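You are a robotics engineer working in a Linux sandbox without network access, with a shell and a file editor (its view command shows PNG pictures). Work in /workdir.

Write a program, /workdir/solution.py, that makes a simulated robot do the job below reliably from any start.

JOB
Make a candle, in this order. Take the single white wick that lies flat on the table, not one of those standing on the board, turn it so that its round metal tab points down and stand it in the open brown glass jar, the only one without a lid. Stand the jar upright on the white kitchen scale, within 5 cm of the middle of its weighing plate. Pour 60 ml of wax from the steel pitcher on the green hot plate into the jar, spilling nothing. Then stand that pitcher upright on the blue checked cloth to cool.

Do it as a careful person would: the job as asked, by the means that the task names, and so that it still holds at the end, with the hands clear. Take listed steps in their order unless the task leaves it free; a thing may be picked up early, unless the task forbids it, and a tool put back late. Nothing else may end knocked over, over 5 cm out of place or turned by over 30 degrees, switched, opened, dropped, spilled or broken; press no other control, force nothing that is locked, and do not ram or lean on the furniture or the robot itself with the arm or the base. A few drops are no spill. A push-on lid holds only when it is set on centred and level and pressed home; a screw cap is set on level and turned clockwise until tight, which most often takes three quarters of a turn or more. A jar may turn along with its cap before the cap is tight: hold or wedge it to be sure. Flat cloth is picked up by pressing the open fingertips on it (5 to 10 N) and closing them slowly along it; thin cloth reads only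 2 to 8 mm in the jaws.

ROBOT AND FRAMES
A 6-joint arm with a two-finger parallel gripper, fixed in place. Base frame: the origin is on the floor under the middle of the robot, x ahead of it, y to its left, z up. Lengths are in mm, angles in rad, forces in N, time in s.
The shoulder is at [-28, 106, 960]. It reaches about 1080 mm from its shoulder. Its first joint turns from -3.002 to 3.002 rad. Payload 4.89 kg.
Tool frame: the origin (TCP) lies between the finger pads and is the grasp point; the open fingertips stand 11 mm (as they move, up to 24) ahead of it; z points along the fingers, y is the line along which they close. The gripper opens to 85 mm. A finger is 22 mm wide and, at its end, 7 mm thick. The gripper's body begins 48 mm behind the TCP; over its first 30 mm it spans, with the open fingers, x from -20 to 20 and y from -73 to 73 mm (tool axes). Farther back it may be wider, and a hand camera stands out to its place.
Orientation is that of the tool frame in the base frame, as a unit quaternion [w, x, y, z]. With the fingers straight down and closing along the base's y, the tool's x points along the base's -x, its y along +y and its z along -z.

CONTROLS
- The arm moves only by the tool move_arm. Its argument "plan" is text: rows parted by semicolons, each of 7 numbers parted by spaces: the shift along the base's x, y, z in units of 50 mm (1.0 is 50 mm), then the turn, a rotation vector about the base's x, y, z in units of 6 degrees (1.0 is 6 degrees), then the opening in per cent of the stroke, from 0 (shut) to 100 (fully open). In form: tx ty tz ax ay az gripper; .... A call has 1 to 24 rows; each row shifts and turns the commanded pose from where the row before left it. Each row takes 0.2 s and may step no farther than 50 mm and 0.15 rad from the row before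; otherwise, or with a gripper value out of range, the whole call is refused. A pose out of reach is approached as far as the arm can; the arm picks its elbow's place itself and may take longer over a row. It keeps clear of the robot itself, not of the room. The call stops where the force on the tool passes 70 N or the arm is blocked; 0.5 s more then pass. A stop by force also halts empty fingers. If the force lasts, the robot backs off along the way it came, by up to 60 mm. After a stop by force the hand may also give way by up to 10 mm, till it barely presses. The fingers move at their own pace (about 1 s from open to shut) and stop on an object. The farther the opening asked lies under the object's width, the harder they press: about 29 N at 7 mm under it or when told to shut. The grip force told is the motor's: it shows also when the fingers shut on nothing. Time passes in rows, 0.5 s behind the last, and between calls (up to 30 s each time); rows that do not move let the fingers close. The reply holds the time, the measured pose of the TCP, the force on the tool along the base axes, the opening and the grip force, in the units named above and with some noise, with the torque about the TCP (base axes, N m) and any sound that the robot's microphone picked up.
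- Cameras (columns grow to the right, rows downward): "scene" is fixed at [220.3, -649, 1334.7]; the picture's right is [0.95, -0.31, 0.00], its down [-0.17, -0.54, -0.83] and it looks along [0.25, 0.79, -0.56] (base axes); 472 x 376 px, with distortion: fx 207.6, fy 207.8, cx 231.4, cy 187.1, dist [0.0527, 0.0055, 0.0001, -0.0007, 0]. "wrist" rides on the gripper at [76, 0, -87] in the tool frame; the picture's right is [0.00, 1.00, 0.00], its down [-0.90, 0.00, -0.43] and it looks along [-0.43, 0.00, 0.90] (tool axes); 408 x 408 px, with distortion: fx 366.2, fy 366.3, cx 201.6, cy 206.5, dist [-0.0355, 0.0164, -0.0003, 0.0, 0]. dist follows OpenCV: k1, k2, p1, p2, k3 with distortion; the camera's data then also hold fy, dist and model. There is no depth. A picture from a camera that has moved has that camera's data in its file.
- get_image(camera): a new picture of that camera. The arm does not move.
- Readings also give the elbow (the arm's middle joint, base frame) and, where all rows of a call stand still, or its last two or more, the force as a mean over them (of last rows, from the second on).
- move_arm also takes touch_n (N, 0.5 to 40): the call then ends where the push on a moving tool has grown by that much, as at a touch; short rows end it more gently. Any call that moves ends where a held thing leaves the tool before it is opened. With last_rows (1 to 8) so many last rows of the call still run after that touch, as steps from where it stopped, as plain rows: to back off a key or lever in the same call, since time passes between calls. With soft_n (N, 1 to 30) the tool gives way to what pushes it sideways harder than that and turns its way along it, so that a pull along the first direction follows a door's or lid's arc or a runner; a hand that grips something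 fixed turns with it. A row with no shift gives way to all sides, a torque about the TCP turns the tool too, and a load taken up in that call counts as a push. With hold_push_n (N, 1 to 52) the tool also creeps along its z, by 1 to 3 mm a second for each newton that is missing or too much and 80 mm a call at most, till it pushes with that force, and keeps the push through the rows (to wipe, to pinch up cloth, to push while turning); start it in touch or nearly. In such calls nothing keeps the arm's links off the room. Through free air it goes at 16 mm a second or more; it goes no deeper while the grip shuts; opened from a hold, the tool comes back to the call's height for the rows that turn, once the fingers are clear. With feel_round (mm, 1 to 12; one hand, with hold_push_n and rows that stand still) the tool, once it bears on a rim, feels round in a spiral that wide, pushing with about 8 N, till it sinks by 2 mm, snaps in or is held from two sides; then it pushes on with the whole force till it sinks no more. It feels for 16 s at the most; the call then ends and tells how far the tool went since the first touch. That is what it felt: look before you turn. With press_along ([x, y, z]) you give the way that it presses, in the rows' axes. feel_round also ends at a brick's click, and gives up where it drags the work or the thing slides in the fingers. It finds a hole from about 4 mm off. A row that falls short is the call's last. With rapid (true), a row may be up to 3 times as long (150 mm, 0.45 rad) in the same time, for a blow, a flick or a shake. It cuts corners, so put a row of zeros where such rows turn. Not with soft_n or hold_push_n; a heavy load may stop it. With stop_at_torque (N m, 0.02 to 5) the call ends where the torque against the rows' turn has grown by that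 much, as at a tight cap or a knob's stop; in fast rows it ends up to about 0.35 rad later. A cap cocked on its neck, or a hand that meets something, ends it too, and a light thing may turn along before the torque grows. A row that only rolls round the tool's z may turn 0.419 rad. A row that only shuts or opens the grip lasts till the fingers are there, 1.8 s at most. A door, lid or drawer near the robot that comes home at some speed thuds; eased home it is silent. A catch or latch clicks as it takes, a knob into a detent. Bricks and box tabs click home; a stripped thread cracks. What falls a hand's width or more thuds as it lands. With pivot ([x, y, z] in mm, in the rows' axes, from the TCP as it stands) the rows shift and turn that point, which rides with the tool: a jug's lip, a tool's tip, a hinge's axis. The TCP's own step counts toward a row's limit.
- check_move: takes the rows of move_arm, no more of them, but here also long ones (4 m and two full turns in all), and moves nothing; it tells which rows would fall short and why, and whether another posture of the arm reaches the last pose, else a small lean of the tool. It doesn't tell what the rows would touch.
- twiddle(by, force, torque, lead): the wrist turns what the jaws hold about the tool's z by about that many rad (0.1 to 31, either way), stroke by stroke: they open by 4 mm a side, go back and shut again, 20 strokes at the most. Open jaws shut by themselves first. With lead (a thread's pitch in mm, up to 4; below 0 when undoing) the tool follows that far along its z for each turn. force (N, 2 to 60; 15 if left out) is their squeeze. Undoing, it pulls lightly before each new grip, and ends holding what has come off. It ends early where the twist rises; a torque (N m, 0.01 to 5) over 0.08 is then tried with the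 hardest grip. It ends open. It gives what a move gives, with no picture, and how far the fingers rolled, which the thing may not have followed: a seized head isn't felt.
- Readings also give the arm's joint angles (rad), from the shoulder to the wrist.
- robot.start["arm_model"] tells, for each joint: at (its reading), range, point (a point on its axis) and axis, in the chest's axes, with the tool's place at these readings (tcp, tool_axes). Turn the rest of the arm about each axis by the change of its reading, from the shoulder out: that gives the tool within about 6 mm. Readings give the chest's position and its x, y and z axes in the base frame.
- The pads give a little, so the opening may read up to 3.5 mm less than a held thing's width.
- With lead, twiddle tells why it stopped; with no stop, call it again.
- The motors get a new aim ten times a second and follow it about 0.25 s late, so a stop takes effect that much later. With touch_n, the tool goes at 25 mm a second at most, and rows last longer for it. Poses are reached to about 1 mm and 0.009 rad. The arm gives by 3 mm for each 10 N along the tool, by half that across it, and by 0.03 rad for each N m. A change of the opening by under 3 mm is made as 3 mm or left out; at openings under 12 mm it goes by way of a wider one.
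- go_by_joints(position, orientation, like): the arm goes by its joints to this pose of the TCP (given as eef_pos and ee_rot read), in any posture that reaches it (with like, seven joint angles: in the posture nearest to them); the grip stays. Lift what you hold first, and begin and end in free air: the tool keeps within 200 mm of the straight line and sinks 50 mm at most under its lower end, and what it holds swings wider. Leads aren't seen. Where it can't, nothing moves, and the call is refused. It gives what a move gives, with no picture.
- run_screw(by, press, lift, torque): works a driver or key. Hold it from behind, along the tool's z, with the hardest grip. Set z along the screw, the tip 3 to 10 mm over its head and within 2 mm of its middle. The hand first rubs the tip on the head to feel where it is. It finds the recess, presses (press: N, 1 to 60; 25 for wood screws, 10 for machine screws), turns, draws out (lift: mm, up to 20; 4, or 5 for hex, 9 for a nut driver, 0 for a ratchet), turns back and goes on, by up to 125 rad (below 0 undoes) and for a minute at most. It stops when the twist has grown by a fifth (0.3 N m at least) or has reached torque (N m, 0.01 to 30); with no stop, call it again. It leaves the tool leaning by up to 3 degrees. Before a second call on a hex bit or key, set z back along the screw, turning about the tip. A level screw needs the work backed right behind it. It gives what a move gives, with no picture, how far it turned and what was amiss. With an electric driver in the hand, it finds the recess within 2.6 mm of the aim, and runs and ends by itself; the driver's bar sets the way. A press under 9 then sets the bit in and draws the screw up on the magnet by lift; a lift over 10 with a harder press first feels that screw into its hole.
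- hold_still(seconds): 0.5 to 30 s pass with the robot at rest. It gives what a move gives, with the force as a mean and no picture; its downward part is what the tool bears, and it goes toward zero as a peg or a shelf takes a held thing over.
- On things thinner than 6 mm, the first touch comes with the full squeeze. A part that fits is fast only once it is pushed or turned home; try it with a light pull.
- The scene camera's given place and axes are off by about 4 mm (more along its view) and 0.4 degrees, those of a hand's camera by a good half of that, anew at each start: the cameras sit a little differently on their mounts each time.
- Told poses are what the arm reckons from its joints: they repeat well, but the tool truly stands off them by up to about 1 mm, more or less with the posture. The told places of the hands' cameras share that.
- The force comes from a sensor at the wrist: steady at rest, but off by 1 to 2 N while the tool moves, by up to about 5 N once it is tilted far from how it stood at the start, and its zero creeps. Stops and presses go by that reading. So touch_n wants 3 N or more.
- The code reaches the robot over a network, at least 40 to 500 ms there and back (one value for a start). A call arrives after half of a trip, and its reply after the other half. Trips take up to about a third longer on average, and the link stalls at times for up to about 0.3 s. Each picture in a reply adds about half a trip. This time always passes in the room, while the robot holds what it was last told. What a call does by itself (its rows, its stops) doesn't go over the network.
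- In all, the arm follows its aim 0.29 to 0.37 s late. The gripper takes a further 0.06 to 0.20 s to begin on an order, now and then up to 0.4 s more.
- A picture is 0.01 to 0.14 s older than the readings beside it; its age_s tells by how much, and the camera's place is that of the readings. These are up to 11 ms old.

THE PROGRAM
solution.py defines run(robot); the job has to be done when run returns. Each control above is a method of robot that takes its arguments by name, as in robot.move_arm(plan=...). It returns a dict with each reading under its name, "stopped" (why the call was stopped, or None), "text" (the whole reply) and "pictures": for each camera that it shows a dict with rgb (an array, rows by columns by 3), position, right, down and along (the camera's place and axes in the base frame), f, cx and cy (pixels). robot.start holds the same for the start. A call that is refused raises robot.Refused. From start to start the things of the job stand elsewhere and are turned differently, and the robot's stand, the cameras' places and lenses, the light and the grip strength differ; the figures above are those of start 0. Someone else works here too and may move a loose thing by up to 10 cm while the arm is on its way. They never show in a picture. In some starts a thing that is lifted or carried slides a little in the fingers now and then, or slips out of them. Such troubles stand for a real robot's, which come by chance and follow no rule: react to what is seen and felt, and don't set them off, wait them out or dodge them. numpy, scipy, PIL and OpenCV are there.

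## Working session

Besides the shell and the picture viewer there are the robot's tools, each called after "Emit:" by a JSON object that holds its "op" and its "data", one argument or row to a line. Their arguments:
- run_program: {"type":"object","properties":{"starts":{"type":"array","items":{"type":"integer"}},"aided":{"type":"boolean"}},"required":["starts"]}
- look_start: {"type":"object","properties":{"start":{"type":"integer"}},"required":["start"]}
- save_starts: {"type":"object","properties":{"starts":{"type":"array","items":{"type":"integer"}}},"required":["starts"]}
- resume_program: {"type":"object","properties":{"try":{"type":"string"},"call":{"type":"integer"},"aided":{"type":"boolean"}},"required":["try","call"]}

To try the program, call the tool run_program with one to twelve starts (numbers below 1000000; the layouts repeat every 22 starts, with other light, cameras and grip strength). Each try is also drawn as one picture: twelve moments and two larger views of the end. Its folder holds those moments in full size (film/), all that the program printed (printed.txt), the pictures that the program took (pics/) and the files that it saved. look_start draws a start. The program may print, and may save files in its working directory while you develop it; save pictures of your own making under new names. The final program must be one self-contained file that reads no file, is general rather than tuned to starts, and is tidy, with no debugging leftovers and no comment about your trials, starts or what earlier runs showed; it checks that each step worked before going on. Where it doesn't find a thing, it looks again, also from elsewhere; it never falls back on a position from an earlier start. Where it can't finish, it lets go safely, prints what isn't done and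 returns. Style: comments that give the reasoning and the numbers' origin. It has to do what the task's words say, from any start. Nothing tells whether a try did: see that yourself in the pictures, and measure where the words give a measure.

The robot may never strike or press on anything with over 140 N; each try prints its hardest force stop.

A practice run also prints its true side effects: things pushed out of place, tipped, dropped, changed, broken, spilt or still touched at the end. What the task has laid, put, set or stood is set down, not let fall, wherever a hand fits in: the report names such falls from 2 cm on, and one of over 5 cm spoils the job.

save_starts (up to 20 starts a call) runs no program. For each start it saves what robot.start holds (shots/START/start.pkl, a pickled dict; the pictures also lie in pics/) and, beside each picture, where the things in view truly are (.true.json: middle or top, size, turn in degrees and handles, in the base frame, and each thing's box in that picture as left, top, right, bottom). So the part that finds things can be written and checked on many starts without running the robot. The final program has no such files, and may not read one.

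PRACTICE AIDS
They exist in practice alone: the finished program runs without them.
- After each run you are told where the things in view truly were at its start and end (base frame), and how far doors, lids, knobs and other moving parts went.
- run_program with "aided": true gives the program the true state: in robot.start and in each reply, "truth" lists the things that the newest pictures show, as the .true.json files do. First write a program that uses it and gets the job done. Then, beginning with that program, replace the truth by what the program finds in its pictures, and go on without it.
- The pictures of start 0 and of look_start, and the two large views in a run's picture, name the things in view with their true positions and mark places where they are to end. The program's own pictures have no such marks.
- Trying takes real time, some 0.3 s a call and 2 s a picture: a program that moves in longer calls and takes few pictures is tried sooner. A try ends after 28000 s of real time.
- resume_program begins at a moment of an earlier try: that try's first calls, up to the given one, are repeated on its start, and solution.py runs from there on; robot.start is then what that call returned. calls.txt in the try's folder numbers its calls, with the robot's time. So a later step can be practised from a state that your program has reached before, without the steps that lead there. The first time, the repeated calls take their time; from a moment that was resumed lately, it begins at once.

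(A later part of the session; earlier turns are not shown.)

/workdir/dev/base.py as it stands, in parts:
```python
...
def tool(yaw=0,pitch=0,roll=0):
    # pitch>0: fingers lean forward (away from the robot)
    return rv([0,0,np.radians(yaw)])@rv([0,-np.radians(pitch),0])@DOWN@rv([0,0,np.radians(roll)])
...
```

Emit:
{"op": "run_program", "data": {
  "starts": [0],
  "aided": true
}}

```text
start 0: the program ran to its end; ended at 36 s after 27 calls; force stops 0; side effects: none; picture: runs/004_start0/film.png
truly, at the start (base frame, mm): waxed wick middle [545.0, 6.0, 745.0], turned -90.0 degrees; candle jar middle [622.0, 293.0, 783.0], turned -77.0 degrees; kitchen scale pan top [828.0, 390.0, 758.0], turned -90.0 degrees; pouring pitcher middle [1051.0, -19.0, 871.0], turned -17.0 degrees; cleaning cloth middle [750.0, -337.0, 741.0], its own corners [[615.0, -215.0, 741.0], [629.0, -471.0, 741.0], [884.0, -460.0, 741.0], [873.0, -201.0, 742.0]], 100% lying open
truly, at the end (base frame, mm): waxed wick middle [545.0, 6.0, 745.0], turned -90.0 degrees; candle jar middle [622.0, 293.0, 783.0], turned -77.0 degrees; kitchen scale pan top [828.0, 390.0, 758.0], turned -90.0 degrees; pouring pitcher middle [1051.0, -19.0, 871.0], turned -17.0 degrees; cleaning cloth middle [750.0, -337.0, 741.0], its own corners [[615.0, -215.0, 741.0], [629.0, -471.0, 741.0], [884.0, -460.0, 741.0], [873.0, -201.0, 742.0]], 100% lying open; heat dial middle [944.0, 10.0, 771.0], turned to 0.0 degrees (shut 0.0, open 150.0); hot plate middle [1070.0, 10.0, 777.0], turned -90.0 degrees; soy wax block middle [828.0, 72.0, 751.0], turned -90.0 degrees; petal bowl middle [820.0, -110.0, 768.0], turned -90.0 degrees; soy wax block middle [825.0, 130.0, 751.0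], turned -88.0 degrees; soy wax block middle [778.0, 72.0, 751.0], turned -84.0 degrees; wax tray middle [800.0, 130.0, 749.0], turned -87.0 degrees; pouring pitcher middle [1089.0, 238.0, 797.0], turned 30.0 degrees; soy wax block middle [775.0, 130.0, 751.0], turned -82.0 degrees; soy wax block middle [822.0, 188.0, 751.0], turned -86.0 degrees; soy wax block middle [772.0, 188.0, 751.0], turned -93.0 degrees
truly, parts that move: kitchen scale tare button slides from 0 (shut) to 2 (open) mm: -0 at the start, -0 to -0 on the way, -0 at the end; heat dial turns from 0 (shut) to 150 (open) degrees: 0 at the start, 0 to 0 on the way, 0 at the end
'corners': [[884.0, -460.0, 741.0], [873.0, -201.0, 742.0], [615.0, -215.0, 741.0], [629.0, -471.0, 741.0]], 'top_z': 745.0, 'own_corners': [[615.0, -215.0, 741.0], [629.0, -471.0, 741.0], [884.0, -460.0, 741.0], [873.0, -201.0, 742.0]], 'lies_open': 1.0}]
go [ 588.  100. 1246.] -> [587.9, 100.0, 1246.0] [-0.059, 0.286, 0.0, 0.925, 0.949, 1.581, -0.061] [0.1, 0.4, -0.4] 85.1 []
taken
time: 2.9
eef_pos: [587.9, 100.0, 1246.0]
ee_rot: [-0.13, -0.001, 0.991, 0.002]
force: [0.1, 0.4, -0.4]
wrist_torque: [-0.04, 0.05, -0.01]
width: 85.1
gripper_force: 0.1
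joint angles: [-0.059, 0.286, 0.0, 0.925, 0.949, 1.581, -0.061]
elbow: [180.0, -0.1, 1368.1]
joints allow a turn about the tool's z of: [2.967, -2.967]
chest position: [0.1, -0.0, 960.1]
chest axes: [[1.0, -0.0001, 0.0], [0.0001, 1.0, -0.0001], [0.0, 0.0001, 1.0]]
go [575.   6. 834.] -> [576.0, 6.7, 834.6] [-0.208, 0.494, 0.0, 1.731, 1.796, 1.658, -0.185] [-0.6, -0.2, -0.4] 85.1 []
go [535.   6. 839.] -> [535.0, 5.9, 838.4] [-0.272, 0.227, 0.0, 2.19, 2.421, 1.573, -0.269] [0.1, -0.1, -0.3] 85.1 []
go [535.   6. 988.] -> [534.9, 5.9, 988.8] [-0.272, -0.012, 0.0, 1.988, 1.979, 1.574, -0.269] [-0.1, 0.2, -0.3] 85.1 []
go [652. 293. 932.] -> [651.2, 293.4, 931.3] [0.222, 0.695, 0.0, 1.119, 1.377, 1.478, 0.201] [-0.7, 0.0, -1.0] 85.1 []
go [561. 293. 922.] -> [561.8, 292.4, 922.9] [0.316, 0.258, 0.0, 1.932, 2.363, 1.621, 0.309] [0.0, 0.2, 0.0] 85.1 []
go [ 562.  292. 1023.] -> [561.3, 292.4, 1022.7] [0.316, 0.141, 0.0, 1.785, 2.1, 1.621, 0.309] [0.0, 0.6, -0.4] 85.1 []
go [752. 390. 906.] -> [752.8, 390.7, 904.8] [0.346, 0.81, 0.0, 1.035, 1.84, 1.576, 0.346] [0.0, 0.0, -0.1] 85.1 []
go [ 753.  391. 1005.] -> [752.2, 390.4, 1005.0] [0.346, 0.757, 0.0, 0.867, 1.625, 1.574, 0.346] [-0.1, 0.2, -0.7] 85.1 []
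go [ 897.  -19. 1141.] -> [897.6, -19.3, 1140.4] [-0.194, 0.817, 0.0, 0.469, 1.456, 1.536, -0.197] [0.4, 1.1, -0.1] 85.1 []
go [ 967.  -19. 1043.] -> [966.5, -18.3, 1044.5] [-0.176, 1.112, 0.0, 0.155, 1.442, 1.543, -0.171] [0.2, 0.0, 0.5] 85.1 []
go [883. -19. 964.] -> [883.9, -19.2, 962.4] [-0.236, 0.642, 0.0, 1.574, 2.985, 1.405, -0.168] [0.0, 0.1, 1.0] 85.1 []
go [ 929. -104.  991.] -> [929.0, -104.6, 991.5] [-0.412, 0.771, 0.0, 1.08, 2.196, 1.058, -0.934] [-0.4, 0.4, -0.3] 85.1 []
go [929.  66. 991.] -> [929.1, 66.7, 991.5] [0.017, 0.778, 0.0, 1.114, 2.41, 1.92, 0.539] [0.8, 1.1, 1.5] 85.1 []
go [ 998.  -19. 1055.] -> [975.5, 8.9, 1033.4] [-0.122, 1.192, 0.0, 0.028, 1.412, 1.623, 0.059] [0.6, 0.6, -0.1] 85.1 []
```

```bash
cd /workdir; ls runs/004_start0 runs/004_start0/pics | head -80; cat runs/004_start0/calls.txt | head -8 | cut -c1-250; cat > dev/mont.py <<'E'
import sys,glob
from PIL import Image,ImageDraw
# usage: mont.py out cols scale files...
out,cols,sc=sys.argv[1],int(sys.argv[2]),float(sys.argv[3]); fs=sys.argv[4:]
ims=[Image.open(f).convert('RGB') for f in fs]
w=int(max(i.width for i in ims)*sc);h=int(max(i.height for i in ims)*sc)
W=Image.new('RGB',(w*min(cols,len(ims)),h*((len(ims)+cols-1)//cols)))
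for k,(i,f) in enumerate(zip(ims,fs)):
    i=i.resize((int(i.width*sc),int(i.height*sc)),Image.LANCZOS)
    ImageDraw.Draw(i).text((2,2),'/'.join(f.split('/')[-3:]).replace('/pics','').replace('.png',''),fill=(255,0,0))
    W.paste(i,(w*(k%cols),h*(k//cols)))
W.save(out)
E
python3 dev/mont.py pics/m.png 4 1.2 runs/004_start0/pics/*wrist.png
```

```text
runs/004_start0:
calls.txt
film
film.png
pics
printed.txt
solution.py

runs/004_start0/pics:
000_scene.json
000_scene.png
000_wrist.json
000_wrist.png
002_wrist.json
002_wrist.png
005_wrist.json
005_wrist.png
007_wrist.json
007_wrist.png
011_wrist.json
011_wrist.png
013_wrist.json
013_wrist.png
017_wrist.json
017_wrist.png
020_wrist.json
020_wrist.png
023_wrist.json
023_wrist.png
025_wrist.json
025_wrist.png
028_wrist.json
028_wrist.png
030_wrist.json
030_wrist.png
033_wrist.json
033_wrist.png
1 2.9 s move_arm
2 3.1 s get_image
3 6.0 s move_arm
4 6.3 s get_image
5 8.2 s move_arm
6 8.4 s get_image
7 10.2 s move_arm
8 12.7 s move_arm
```

View /workdir/pics/m.png

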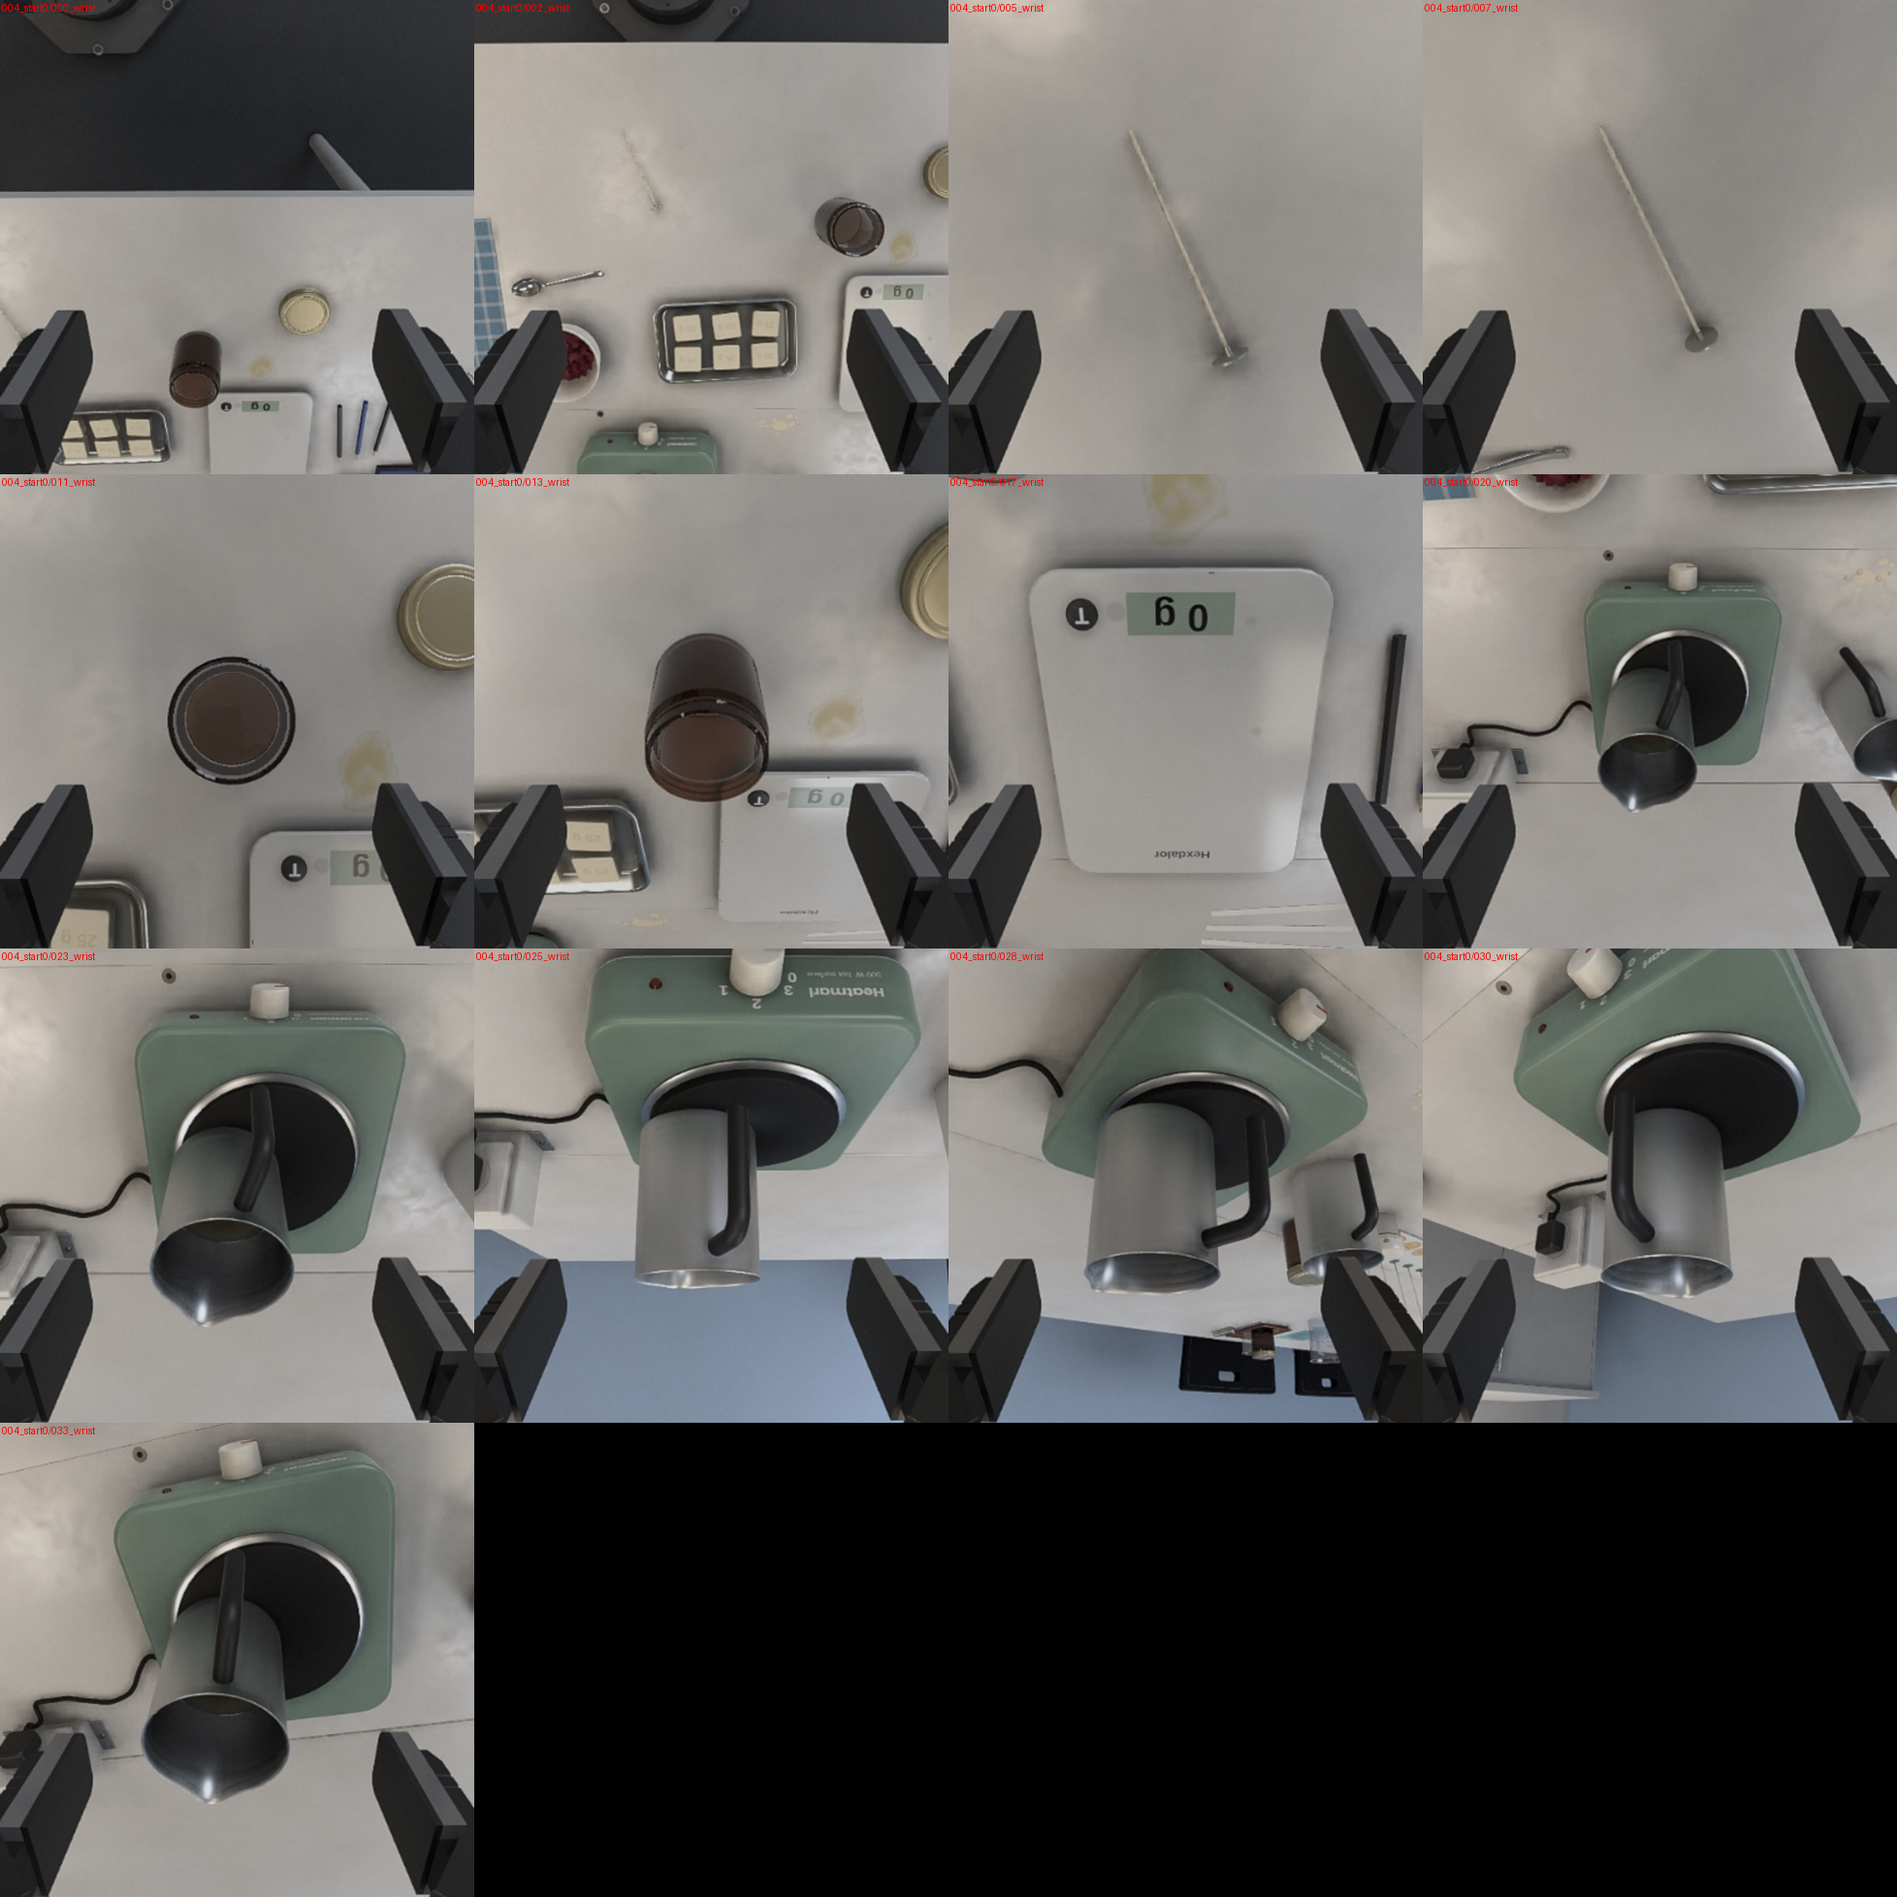

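```bash
cd /workdir; cat > dev/cam.py <<'E'
import numpy as np,cv2,json
from PIL import Image
def load(p):
    p=p.replace('.png','')
    d=json.load(open(p+'.json'))
    for k in('position','right','down','along','dist'): d[k]=np.array(d[k],float)
    d['rgb']=np.array(Image.open(p+'.png').convert('RGB')); return d
def KK(c): return np.array([[c['f'],0,c['cx']],[0,c['fy'],c['cy']],[0,0,1]])
def proj(c,P):
    P=np.asarray(P,float); q=(P-c['position'])@np.array([c['right'],c['down'],c['along']]).T
    x,y=q[...,0]/q[...,2],q[...,1]/q[...,2]; r=x*x+y*y; k1,k2,p1,p2,k3=c['dist']
    s=1+r*(k1+r*(k2+r*k3))
    return np.stack([c['cx']+c['f']*(x*s+2*p1*x*y+p2*(r+2*x*x)),c['cy']+c['fy']*(y*s+p1*(r+2*y*y)+2*p2*x*y)],-1)
def ray(c,uv):
    n=cv2.undistortPoints(np.array(uv,float).reshape(-1,1,2),KK(c),c['dist']).reshape(-1,2)
    d=n[:,:1]*c['right']+n[:,1:]*c['down']+c['along']; return d/np.linalg.norm(d,axis=1,keepdims=True)
def onz(c,uv,z):
    d=ray(c,uv); return c['position']+d*((z-c['position'][2])/d[:,2])[:,None]
def tri(cs,uvs):
    A=0;b=0
    for c,uv in zip(cs,uvs):
        d=ray(c,uv)[0];M=np.eye(3)-np.outer(d,d);A=A+M;b=b+M@c['position']
    return np.linalg.solve(A,b)
def vplane(c,o,e,u=(-110,80),z=(800,945),s=4):
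    U,Z=np.meshgrid(np.arange(u[0],u[1],1/s),np.arange(z[1],z[0],-1/s))
    P=np.stack([o[0]+U*e[0],o[1]+U*e[1],Z],-1); uv=proj(c,P).astype(np.float32)
    im=cv2.remap(c['rgb'],uv[...,0],uv[...,1],cv2.INTER_CUBIC)
    return grid(im,u[0],z[1],s,-1)
def grid(im,u0,z0,s,sg):
    im=im.copy();ov=im.copy()
    for x in range(int(np.ceil(u0/10))*10,int(u0+im.shape[1]/s),10):
        cv2.line(ov,(int((x-u0)*s),0),(int((x-u0)*s),im.shape[0]),(255,0,0) if x==0 else (0,255,255),1)
        if x%20==0: cv2.putText(im,str(x),(int((x-u0)*s)+1,10),0,.35,(255,255,0))
    for y in range(-2000,2000,10):
        r=int((y-z0)*s*sg)
        if 0<=r<im.shape[0]:
            cv2.line(ov,(0,r),(im.shape[1],r),(0,255,255),1)
            if y%20==0: cv2.putText(im,str(y),(0,r-1),0,.35,(255,255,0))
    return cv2.addWeighted(im,.8,ov,.2,0)
def hplane(c,o,z,h=80,s=4):
    X,Y=np.meshgrid(np.arange(-h,h,1/s),np.arange(-h,h,1/s),indexing='ij')
    uv=proj(c,np.stack([o[0]+X,o[1]+Y,0*X+z],-1)).astype(np.float32)
    return grid(cv2.remap(c['rgb'],uv[...,0],uv[...,1],cv2.INTER_CUBIC),-h,-h,s,1)
E
cat > dev/m1.py <<'E'
import sys;sys.path.insert(0,'dev')
from cam import *
L=lambda n:load(f'runs/004_start0/pics/{n:03d}_wrist')
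e=np.array([np.cos(np.radians(-17)),np.sin(np.radians(-17))]);o=np.array([1051,-19])+e*17
a=np.hstack([hplane(L(33),o,929,70,4),hplane(L(23),o,929,70,4),hplane(L(25),o,814,70,4)])
b=np.hstack([vplane(L(28),o,e,(-110,100),(800,940)),vplane(L(25),o,np.array([0.07,1]),(-105,105),(800,940))])
Image.fromarray(np.vstack([a,b])).save('pics/m.png');print(o)
E
python3 dev/m1.py
```

```text
[1067.25718085  -23.97031898]
```

View /workdir/pics/m.png

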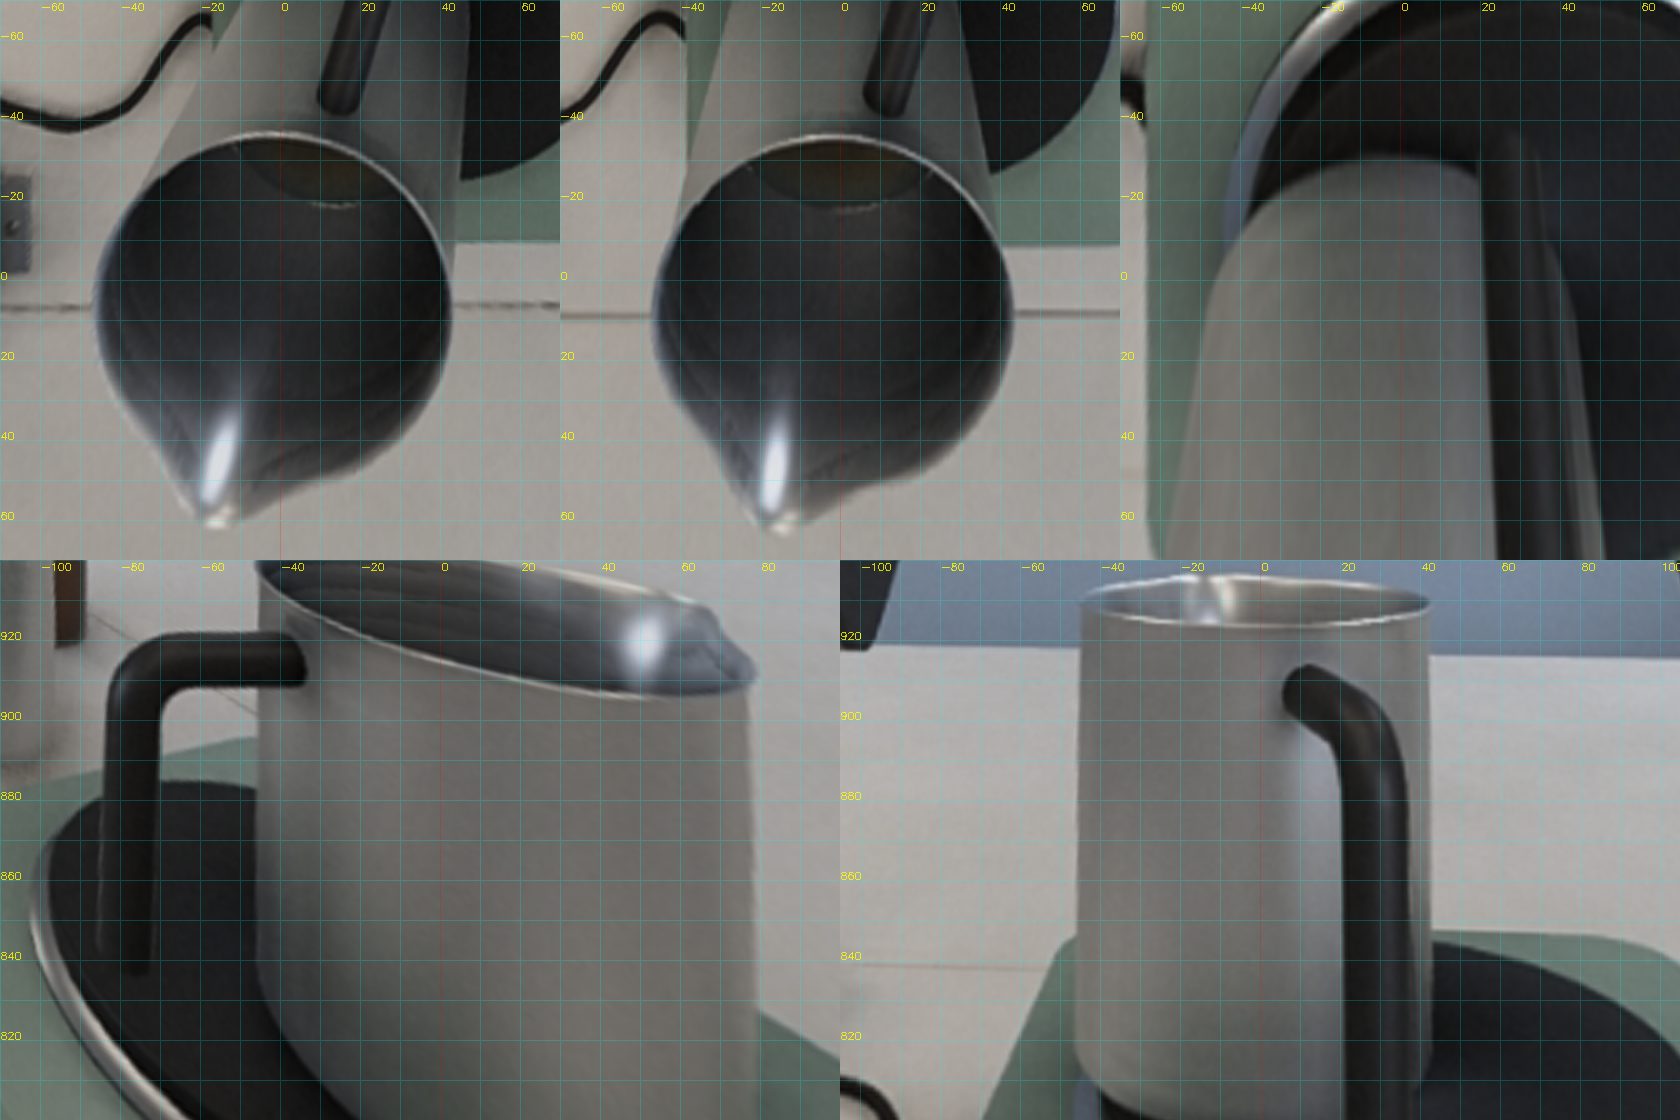

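```bash
cd /workdir; cat > dev/kin.py <<'E'
import numpy as np
from scipy.spatial.transform import Rotation as Rot
BASE=np.array([60.,0,960]);L1,L2,LAT,L5,L6=425.,392.,134.,100.,242.
LIM=np.array([[-2.967,2.967],[-1.658,1.955],[.035,2.862],[-1.152,4.765],[-2.967,2.967],[-3.054,3.054]])
Z=np.array([0,0,1.])
def ik(p,R,flip=1):
    z=R[:,2];W=p-L6*z-BASE;h=np.hypot(W[0],W[1])
    if h<LAT+1:return None
    q1=np.arctan2(W[1],W[0])-np.arcsin(LAT/h)
    r=np.array([np.cos(q1),np.sin(q1),0]);l=np.array([-r[1],r[0],0])
    q6=flip*np.arccos(np.clip(z@l,-1,1));d=flip*np.cross(z,l);d/=np.linalg.norm(d)+1e-9
    w=W-L5*d;a,b=w@r,w[2];c=(a*a+b*b-L1*L1-L2*L2)/(2*L1*L2)
    if abs(c)>1:return None
    q4=np.arccos(c);q2=np.arctan2(a,b)-np.arctan2(L2*np.sin(q4),L1+L2*c)
    q5=q2+q4+np.pi/2-np.arctan2(d@r,d[2]);q5=(q5+1.3)%(2*np.pi)-1.3
    y0=np.cross(d,z);y=R[:,1];q7=np.arctan2(np.cross(y0,y)@z,y0@y)
    return np.array([q1,q2,q4,q5,q6,q7])
E
cat > dev/m2.py <<'E'
import sys,pickle;sys.path.insert(0,'dev')
from cam import *
from base import *
from kin import *
print(ik(np.array([929.0, -104.6, 991.5]),tool(35,35)),'[-0.412, 0.771, 0.0, 1.08, 2.196, 1.058, -0.934]')
print(ik(np.array([561.8, 292.4, 922.9]),tool(0,10)),'[0.316, 0.258, 0.0, 1.932, 2.363, 1.621, 0.309]')
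L=lambda n:load(f'runs/004_start0/pics/{n:03d}_wrist')
print(onz(L(5),[155,112],741.5),onz(L(5),[242,307],749.5))
J=np.array([622,293])
a=np.hstack([hplane(L(11),J,825,50,5),vplane(L(13),J,[0,1],(-50,50),(735,835),5),hplane(L(17),[780,390],758,125,2)])
Image.fromarray(a).save('pics/m.png')
E
python3 dev/m2.py
```

```text
[-0.41245366  0.76905693  1.08590723  2.20448231  1.05900172 -0.9309965 ] [-0.412, 0.771, 0.0, 1.08, 2.196, 1.058, -0.934]
[0.31796684 0.25994536 1.92538013 2.35127343 1.6251117  0.31344861] [0.316, 0.258, 0.0, 1.932, 2.363, 1.621, 0.309]
[[493.46645219 -18.15660723 741.5       ]] [[599.80771734  29.27584627 749.5       ]]
```

View /workdir/pics/m.png

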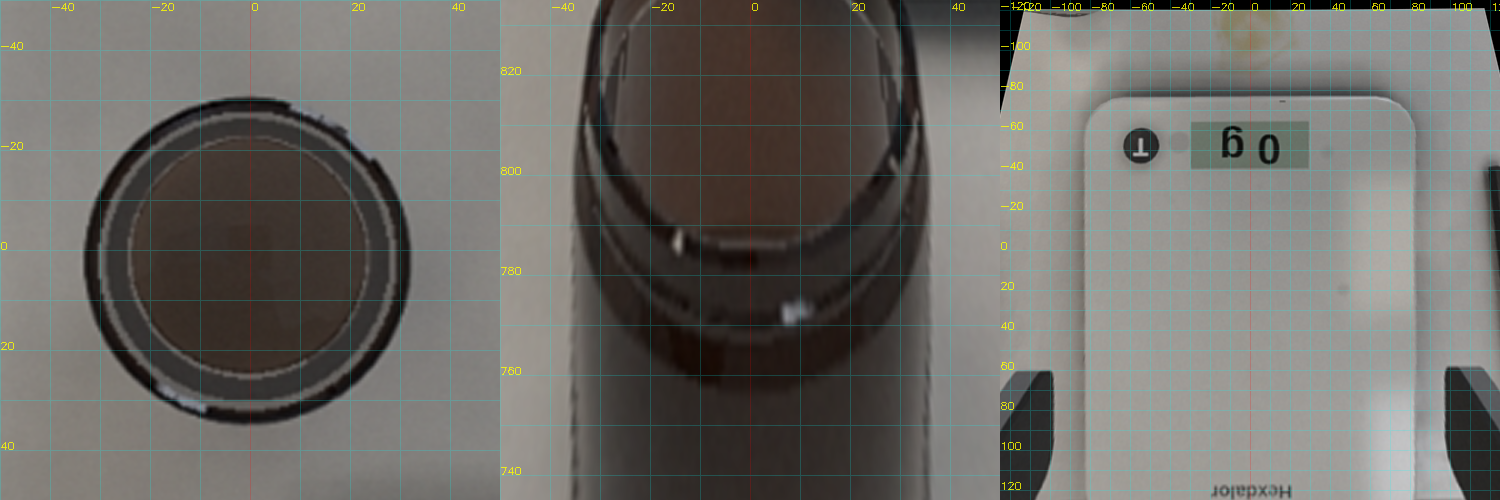

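```bash
cd /workdir; cat > dev/base.py <<'E'
import numpy as np, cv2, pickle
from scipy.spatial.transform import Rotation as Rot
def quat2R(q): return Rot.from_quat([q[1],q[2],q[3],q[0]]).as_matrix()
def R2quat(R):
    q=Rot.from_matrix(R).as_quat(); return [float(q[3]),float(q[0]),float(q[1]),float(q[2])]
def rv(v): return Rot.from_rotvec(v).as_matrix()
DOWN=np.diag([-1.,1,-1])
def tool(yaw=0,pitch=0,roll=0):
    # pitch>0: fingers lean forward (away from the robot)
    return rv([0,0,np.radians(yaw)])@rv([0,-np.radians(pitch),0])@DOWN@rv([0,0,np.radians(roll)])
def hd(a): return np.array([np.cos(np.radians(a)),np.sin(np.radians(a)),0])
class Arm:
    def __init__(s,robot,g=100):
        s.r=robot; s.last=robot.start; s.g=g; s.p,s.R=s.pose()
    def pose(s): return np.array(s.last['eef_pos']),quat2R(s.last['ee_rot'])
    def rep(s,tag):
        p,R=s.pose();l=s.last
        print(tag,'t',l['time'],np.round(s.p,1),'err',np.round(p-s.p,1),np.round(np.degrees(Rot.from_matrix(R@s.R.T).as_rotvec()),1),'q',np.round(l['joint angles'],2),'F',l['force'],l['wrist_torque'],'w',l['width'],l['gripper_force'],l['stopped'] or '')
    def path(s,poses,step=45,astep=0.14,hold=0,**k):
        rows=[];p0,R0=s.p,s.R
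        for p,R in poses:
            d=np.array(p)-p0; w=Rot.from_matrix(R@R0.T).as_rotvec()
            n=max(1,int(np.ceil(max(np.linalg.norm(d)/step,np.linalg.norm(w)/astep))))
            rows+=[list(d/n/50)+list(np.degrees(w/n)/6)+[s.g] for i in range(n)]
            p0,R0=np.array(p,float),R
        rows+=[[0]*6+[s.g]]*hold
        s.p,s.R=p0,R0
        for i in range(0,len(rows),24):
            s.last=s.r.move_arm(plan='; '.join(' '.join('%.5f'%x for x in r) for r in rows[i:i+24]),**k)
            if s.last['stopped']: break
        s.rep('go')
        if s.last['stopped']: s.p,s.R=s.pose()
        return s.last
    def go(s,p=None,R=None,g=None,**k):
        if g is not None:s.g=g
        return s.path([(s.p if p is None else p,s.R if R is None else R)],**k)
    def sweep(s,p,a0,a1,n=20,**k):
        p0=s.p
        return s.path([(p0+(np.array(p)-p0)*t,tool(*(np.array(a0)+(np.array(a1)-np.array(a0))*t))) for t in np.linspace(0,1,n+1)[1:]],**k)
    def pic(s,c='wrist'):
        s.last=s.r.get_image(camera=c); return s.last
    def still(s,t):
        s.last=s.r.hold_still(seconds=t); s.rep('still'); return s.last
    def look(s,target,dist,R):
        al=R@np.array([-.43,0,.903]); cam=np.array(target)-al*dist
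        s.go(cam-R@np.array([76,0,-87.]),R)
        return s.pic()
def truth(r,n):
    for t in r.get('truth',[]):
        if t['name']==n: return t
E
cat dev/base.py > solution.py; cat >> solution.py <<'E'
def run(robot):
    a=Arm(robot)
    J=np.array(truth(robot.start,'candle jar')['centre'])
    W=np.array(truth(robot.start,'waxed wick')['centre'])
    S=np.array(truth(robot.start,'kitchen scale pan')['top'])
    u=hd(24)
    G=W-u*45; G[2]=740
    a.go(G+[0,0,250])
    a.still(1);a.still(3);a.still(3)
    a.go(hold=1);a.go(hold=1)
    a.sweep(G+[0,0,200],(0,0,0),(24,45,180),28)
    R=a.R
    a.go(G-R[:,2]*20+[0,0,40],g=30); a.pic()
    a.go(a.p-[0,0,45],touch_n=4,step=3); print(a.last['text'])
    a.go(a.p+[0,0,2]);
    a.go(g=0);a.pic()
    a.go(a.p+[0,0,150],step=20);a.pic(); print(truth(a.last,'waxed wick'))
    a.sweep(J+[0,0,230],(24,45,180),(24,45,0),28);a.pic(); print(truth(a.last,'waxed wick'))
    a.pic('scene')
    print(a.last['text'])
E
```

```text
(no output)
```

Emit:
{"op": "run_program", "data": {
  "starts": [0],
  "aided": true
}}

```text
start 0: the program ran to its end; ended at 41 s after 20 calls; force stops 0; side effects: none; picture: runs/005_start0/film.png
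truly, at the start (base frame, mm): waxed wick middle [545.0, 6.0, 745.0], turned -90.0 degrees; candle jar middle [622.0, 293.0, 783.0], turned -77.0 degrees; kitchen scale pan top [828.0, 390.0, 758.0], turned -90.0 degrees; pouring pitcher middle [1051.0, -19.0, 871.0], turned -17.0 degrees; cleaning cloth middle [750.0, -337.0, 741.0], its own corners [[615.0, -215.0, 741.0], [629.0, -471.0, 741.0], [884.0, -460.0, 741.0], [873.0, -201.0, 742.0]], 100% lying open
truly, at the end (base frame, mm): waxed wick middle [545.0, 7.0, 745.0], turned 139.0 degrees; candle jar middle [622.0, 293.0, 783.0], turned -77.0 degrees; kitchen scale pan top [828.0, 390.0, 758.0], turned -90.0 degrees; pouring pitcher middle [1051.0, -19.0, 871.0], turned -17.0 degrees; cleaning cloth middle [750.0, -337.0, 741.0], its own corners [[615.0, -215.0, 741.0], [629.0, -471.0, 741.0], [884.0, -460.0, 741.0], [873.0, -201.0, 742.0]], 100% lying open; kitchen scale tare button middle [724.0, 335.0, 759.0], slid to -0.0 (shut 0.0, open 2.0); jar lid middle [550.0, 450.0, 747.0], turned -90.0 degrees; soy wax block middle [772.0, 188.0, 751.0], turned -93.0 degrees; kitchen scale middle [810.0, 390.0, 749.0], turned -90.0 degrees; soy wax block middle [775.0, 130.0, 751.0], turned -82.0 degrees; soy wax block middle [822.0, 188.0, 751.0], turned -86.0 degrees; wax tray middle [800.0, 130.0, 749.0], turned -87.0 degrees; soy wax block middle [825.0, 130.0, 751.0], turned -88.0 degrees; soy wax block middle [778.0, 72.0, 751.0], turned -84.0 degrees; soy wax block middle [828.0, 72.0, 751.0], turned -90.0 degrees; pen middle [811.0, 530.0, 744.0], turned 6.0 degrees
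truly, parts that move: kitchen scale tare button slides from 0 (shut) to 2 (open) mm: -0 at the start, -0 to -0 on the way, -0 at the end
0.06, 0.01, 0.0] w 85.1 0.1 
go t 13.4 [503.9 -12.3 990. ] err [-0.1  0.5 -0.7] [0. 0. 0.] q [-0.33 -0.09  0.    2.06  1.97  1.57 -0.33] F [0.1, 0.1, -0.1] [-0.03, 0.03, 0.0] w 85.1 0.1 
go t 14.6 [503.9 -12.3 990. ] err [-0.1  0.5 -0.7] [0. 0. 0.] q [-0.33 -0.09  0.    2.06  1.97  1.57 -0.33] F [0.1, 0.5, -0.2] [-0.08, 0.04, 0.0] w 85.1 0.0 
go t 21.9 [503.9 -12.3 940. ] err [ 0.1 -0.1 -0.9] [-0.  -0.1 -0. ] q [-0.74 -0.17  0.    2.63  2.85  0.87  2.13] F [-0.7, 0.1, -0.1] [-0.02, -0.04, 0.03] w 85.1 0.0 
go t 23.5 [491.  -18.1 794.1] err [ 0.   0.2 -1. ] [-0.1 -0.1  0.1] q [-0.79  0.58  0.    2.75  3.67  0.85  2.06] F [-0.8, 0.2, 0.1] [-0.06, -0.03, 0.02] w 25.6 0.1 
go t 26.9 [491.  -18.1 749.1] err [ 0.   0.5 15.4] [-0.  -0.1 -0. ] q [-0.79  0.74  0.    2.73  3.81  0.85  2.06] F [-1.3, 0.0, 0.9] [-0.05, -0.05, 0.04] w 25.6 0.2 stopped in row 12: the force on the tool changed by as much as was asked; the commanded pose now lies on the row's line, as far along as the tool got
time: 26.9
eef_pos: [491.0, -17.6, 764.5]
ee_rot: [-0.079, 0.903, 0.192, 0.375]
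force: [-1.3, 0.0, 0.9]
wrist_torque: [-0.05, -0.05, 0.04]
width: 25.6
gripper_force: 0.2
joint angles: [-0.792, 0.745, 0.0, 2.728, 3.814, 0.846, 2.061]
elbow: [267.1, -199.9, 1273.0]
joints allow a turn about the tool's z of: [0.873, -5.061]
chest position: [0.1, -0.0, 960.1]
chest axes: [[1.0, 0.0, 0.0], [0.0, 1.0, 0.0], [0.0, 0.0, 1.0]]
stopped in row 12: the force on the tool changed by as much as was asked; the commanded pose now lies on the row's line, as far along as the tool got
go t 28.0 [491.  -17.6 766.5] err [ 0.2 -0.2  0.3] [0. 0. 0.] q [-0.79  0.73  0.    2.73  3.8   0.85  2.06] F [-0.7, 0.3, -0.4] [-0.05, -0.08, 0.03] w 25.6 0.0 
go t 29.6 [491.  -17.6 766.5] err [ 0.  -0.2  0.6] [0. 0. 0.] q [-0.79  0.73  0.    2.73  3.8   0.85  2.06] F [-1.4, -0.3, 1.0] [-0.02, -0.07, 0.04] w 0.0 23.7 
go t 32.4 [491.  -17.6 916.5] err [-0.3 -0.2  0.9] [0. 0. 0.] q [-0.79 -0.13  0.    2.69  2.9   0.85  2.06] F [-1.2, 0.7, -0.1] [-0.1, -0.09, -0.04] w 0.0 23.5 
{'name': 'waxed wick', 'centre': [545.0, 7.0, 745.0], 'size': [19.0, 19.0, 120.0], 'yaw': 139.0, 'tilt': 94, 'foot_top_z': [730.0, 760.0]}
go t 39.9 [ 622.  293. 1013.] err [ 0.9  0.1 -0.8] [-0.2  0.1  0.3] q [ 0.21  0.19  0.    2.11  3.08  1.42 -0.15] F [-1.1, 0.5, -0.5] [-0.06, -0.13, -0.03] w 0.0 23.2 
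{'name': 'waxed wick', 'centre': [545.0, 7.0, 745.0], 'size': [19.0, 19.0, 120.0], 'yaw': 139.0, 'tilt': 94, 'foot_top_z': [730.0, 760.0]}
taken
```

```bash
cd /workdir; grep -E "^(go|still)" runs/005_start0/printed.txt | head -5; python3 dev/mont.py pics/m.png 4 1 runs/005_start0/pics/0[0-9][1-9]*wrist.png runs/005_start0/pics/0[1-9]0*wrist.png
```

```text
go t 2.9 [503.9 -12.3 990. ] err [-0.1  0.1 -0.8] [0.2 0.2 0. ] q [-0.34 -0.09  0.    2.06  1.96  1.57 -0.34] F [0.5, 0.5, 0.0] [-0.09, 0.08, 0.0] w 85.1 0.1 
still t 4.7 [503.9 -12.3 990. ] err [-0.1  0.5 -0.7] [0. 0. 0.] q [-0.33 -0.09  0.    2.06  1.97  1.57 -0.33] F [0.1, 0.2, 0.0] [-0.04, 0.03, 0.0] w 85.1 0.0 
still t 8.4 [503.9 -12.3 990. ] err [-0.1  0.5 -0.7] [0. 0. 0.] q [-0.33 -0.09  0.    2.06  1.97  1.57 -0.33] F [0.0, 0.4, 0.0] [-0.07, 0.02, 0.0] w 85.1 0.1 
still t 12.2 [503.9 -12.3 990. ] err [-0.1  0.5 -0.7] [0. 0. 0.] q [-0.33 -0.09  0.    2.06  1.97  1.57 -0.33] F [0.0, 0.3, 0.0] [-0.06, 0.01, 0.0] w 85.1 0.1 
go t 13.4 [503.9 -12.3 990. ] err [-0.1  0.5 -0.7] [0. 0. 0.] q [-0.33 -0.09  0.    2.06  1.97  1.57 -0.33] F [0.1, 0.1, -0.1] [-0.03, 0.03, 0.0] w 85.1 0.1 Traceback (most recent call last):
  File "/workdir/dev/mont.py", line 5, in <module>
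    ims=[Image.open(f).convert('RGB') for f in fs]
         ~~~~~~~~~~^^^
    fp = builtins.open(filename, "rb")
FileNotFoundError: [Errno 2] No such file or directory: 'runs/005_start0/pics/0[1-9]0*wrist.png'
```

View /workdir/pics/m.png

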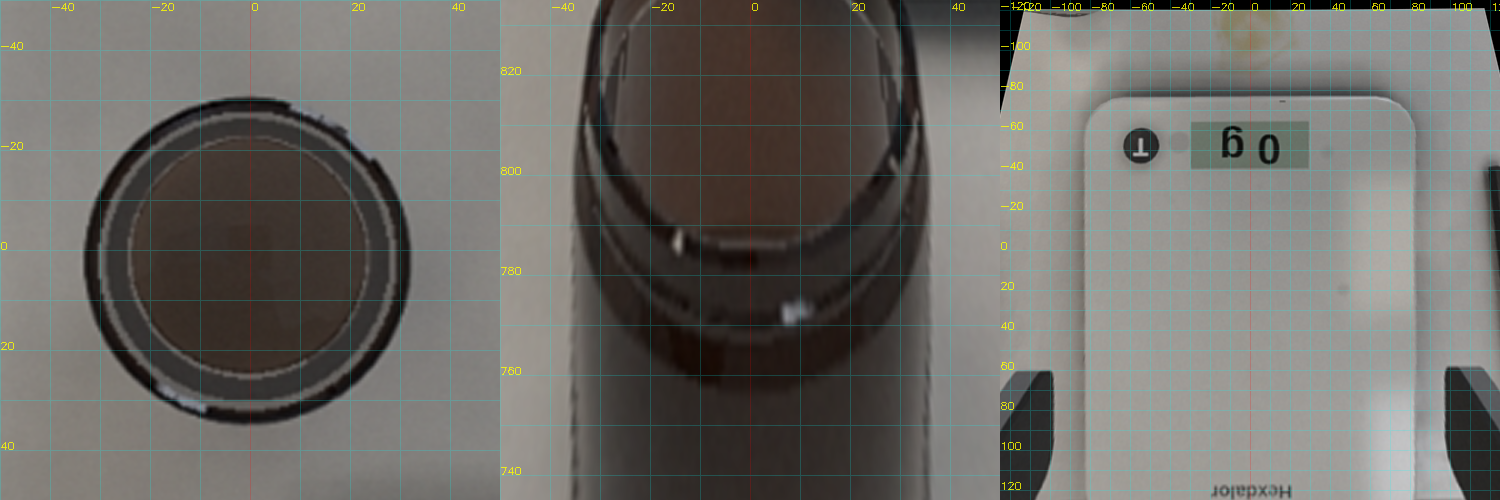

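```bash
cd /workdir; python3 dev/mont.py pics/m.png 4 1 $(ls runs/005_start0/pics/*wrist.png | tail -n +2)
```

```text
(no output)
```

View /workdir/pics/m.png

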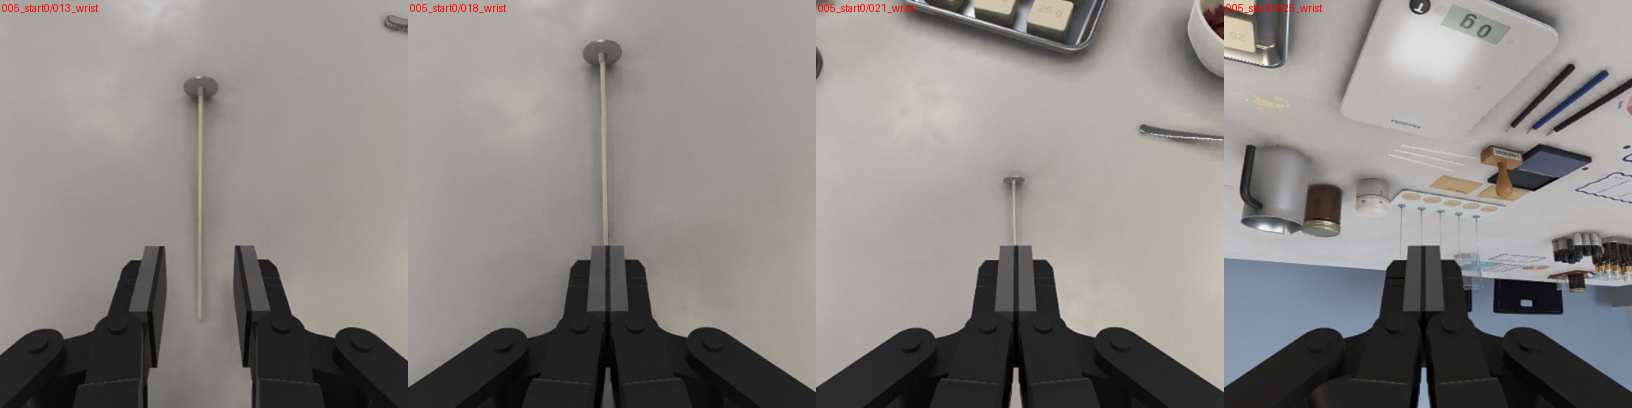

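```bash
cd /workdir; cat dev/base.py > solution.py; cat >> solution.py <<'E'
def tr(a,n):
    t=truth(a.last,n); print('   ',n,t and (t['centre'],t.get('yaw'),t.get('tilt')))
def run(robot):
    a=Arm(robot)
    J=np.array(truth(robot.start,'candle jar')['centre'])
    W=np.array(truth(robot.start,'waxed wick')['centre'])
    S=np.array(truth(robot.start,'kitchen scale pan')['top'])
    u=hd(24)
    G=W-u*42; G[2]=740
    a.go(G+[0,0,250])
    a.sweep(G+[0,0,200],(0,0,0),(24,45,180),24)
    R=a.R
    a.go(G-u*9.2+[0,0,40],g=25)
    a.go(a.p-[0,0,25],touch_n=4,step=2)
    a.go(a.p+[0,0,.1]);
    a.go(g=0);a.pic()
    a.go(a.p+[0,0,150],step=20);a.pic(); tr(a,'waxed wick')
    a.sweep(np.array([J[0],J[1],990])-u*24.7,(24,45,180),(24,41,0),24);a.pic(); tr(a,'waxed wick')
    a.go(a.p-[0,0,110],step=15);a.pic(); tr(a,'waxed wick')
    a.go(a.p-[0,0,30],touch_n=3,step=1.5);a.pic(); tr(a,'waxed wick')
    a.go(g=25);a.pic(); tr(a,'waxed wick')
    a.go(a.p-a.R[:,2]*90,step=15);a.pic(); tr(a,'waxed wick')
    R=tool(24,45,0)
    G=np.array([J[0],J[1],795])
    a.go(G-R[:,2]*90,R,g=100)
    a.go(G,step=15);a.pic()
    a.go(g=0)
    a.go(a.p+[0,0,40],step=5); a.still(2); a.pic(); tr(a,'waxed wick'); tr(a,'candle jar')
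    a.go([S[0]+10,S[1],835],step=12)
    a.go(a.p-[0,0,30],touch_n=4,step=2)
    a.go(g=100); a.pic(); tr(a,'waxed wick'); tr(a,'candle jar')
    a.go(a.p-R[:,2]*100,step=15);a.pic()
    a.go(a.p+[0,0,120])
E
```

```text
(no output)
```

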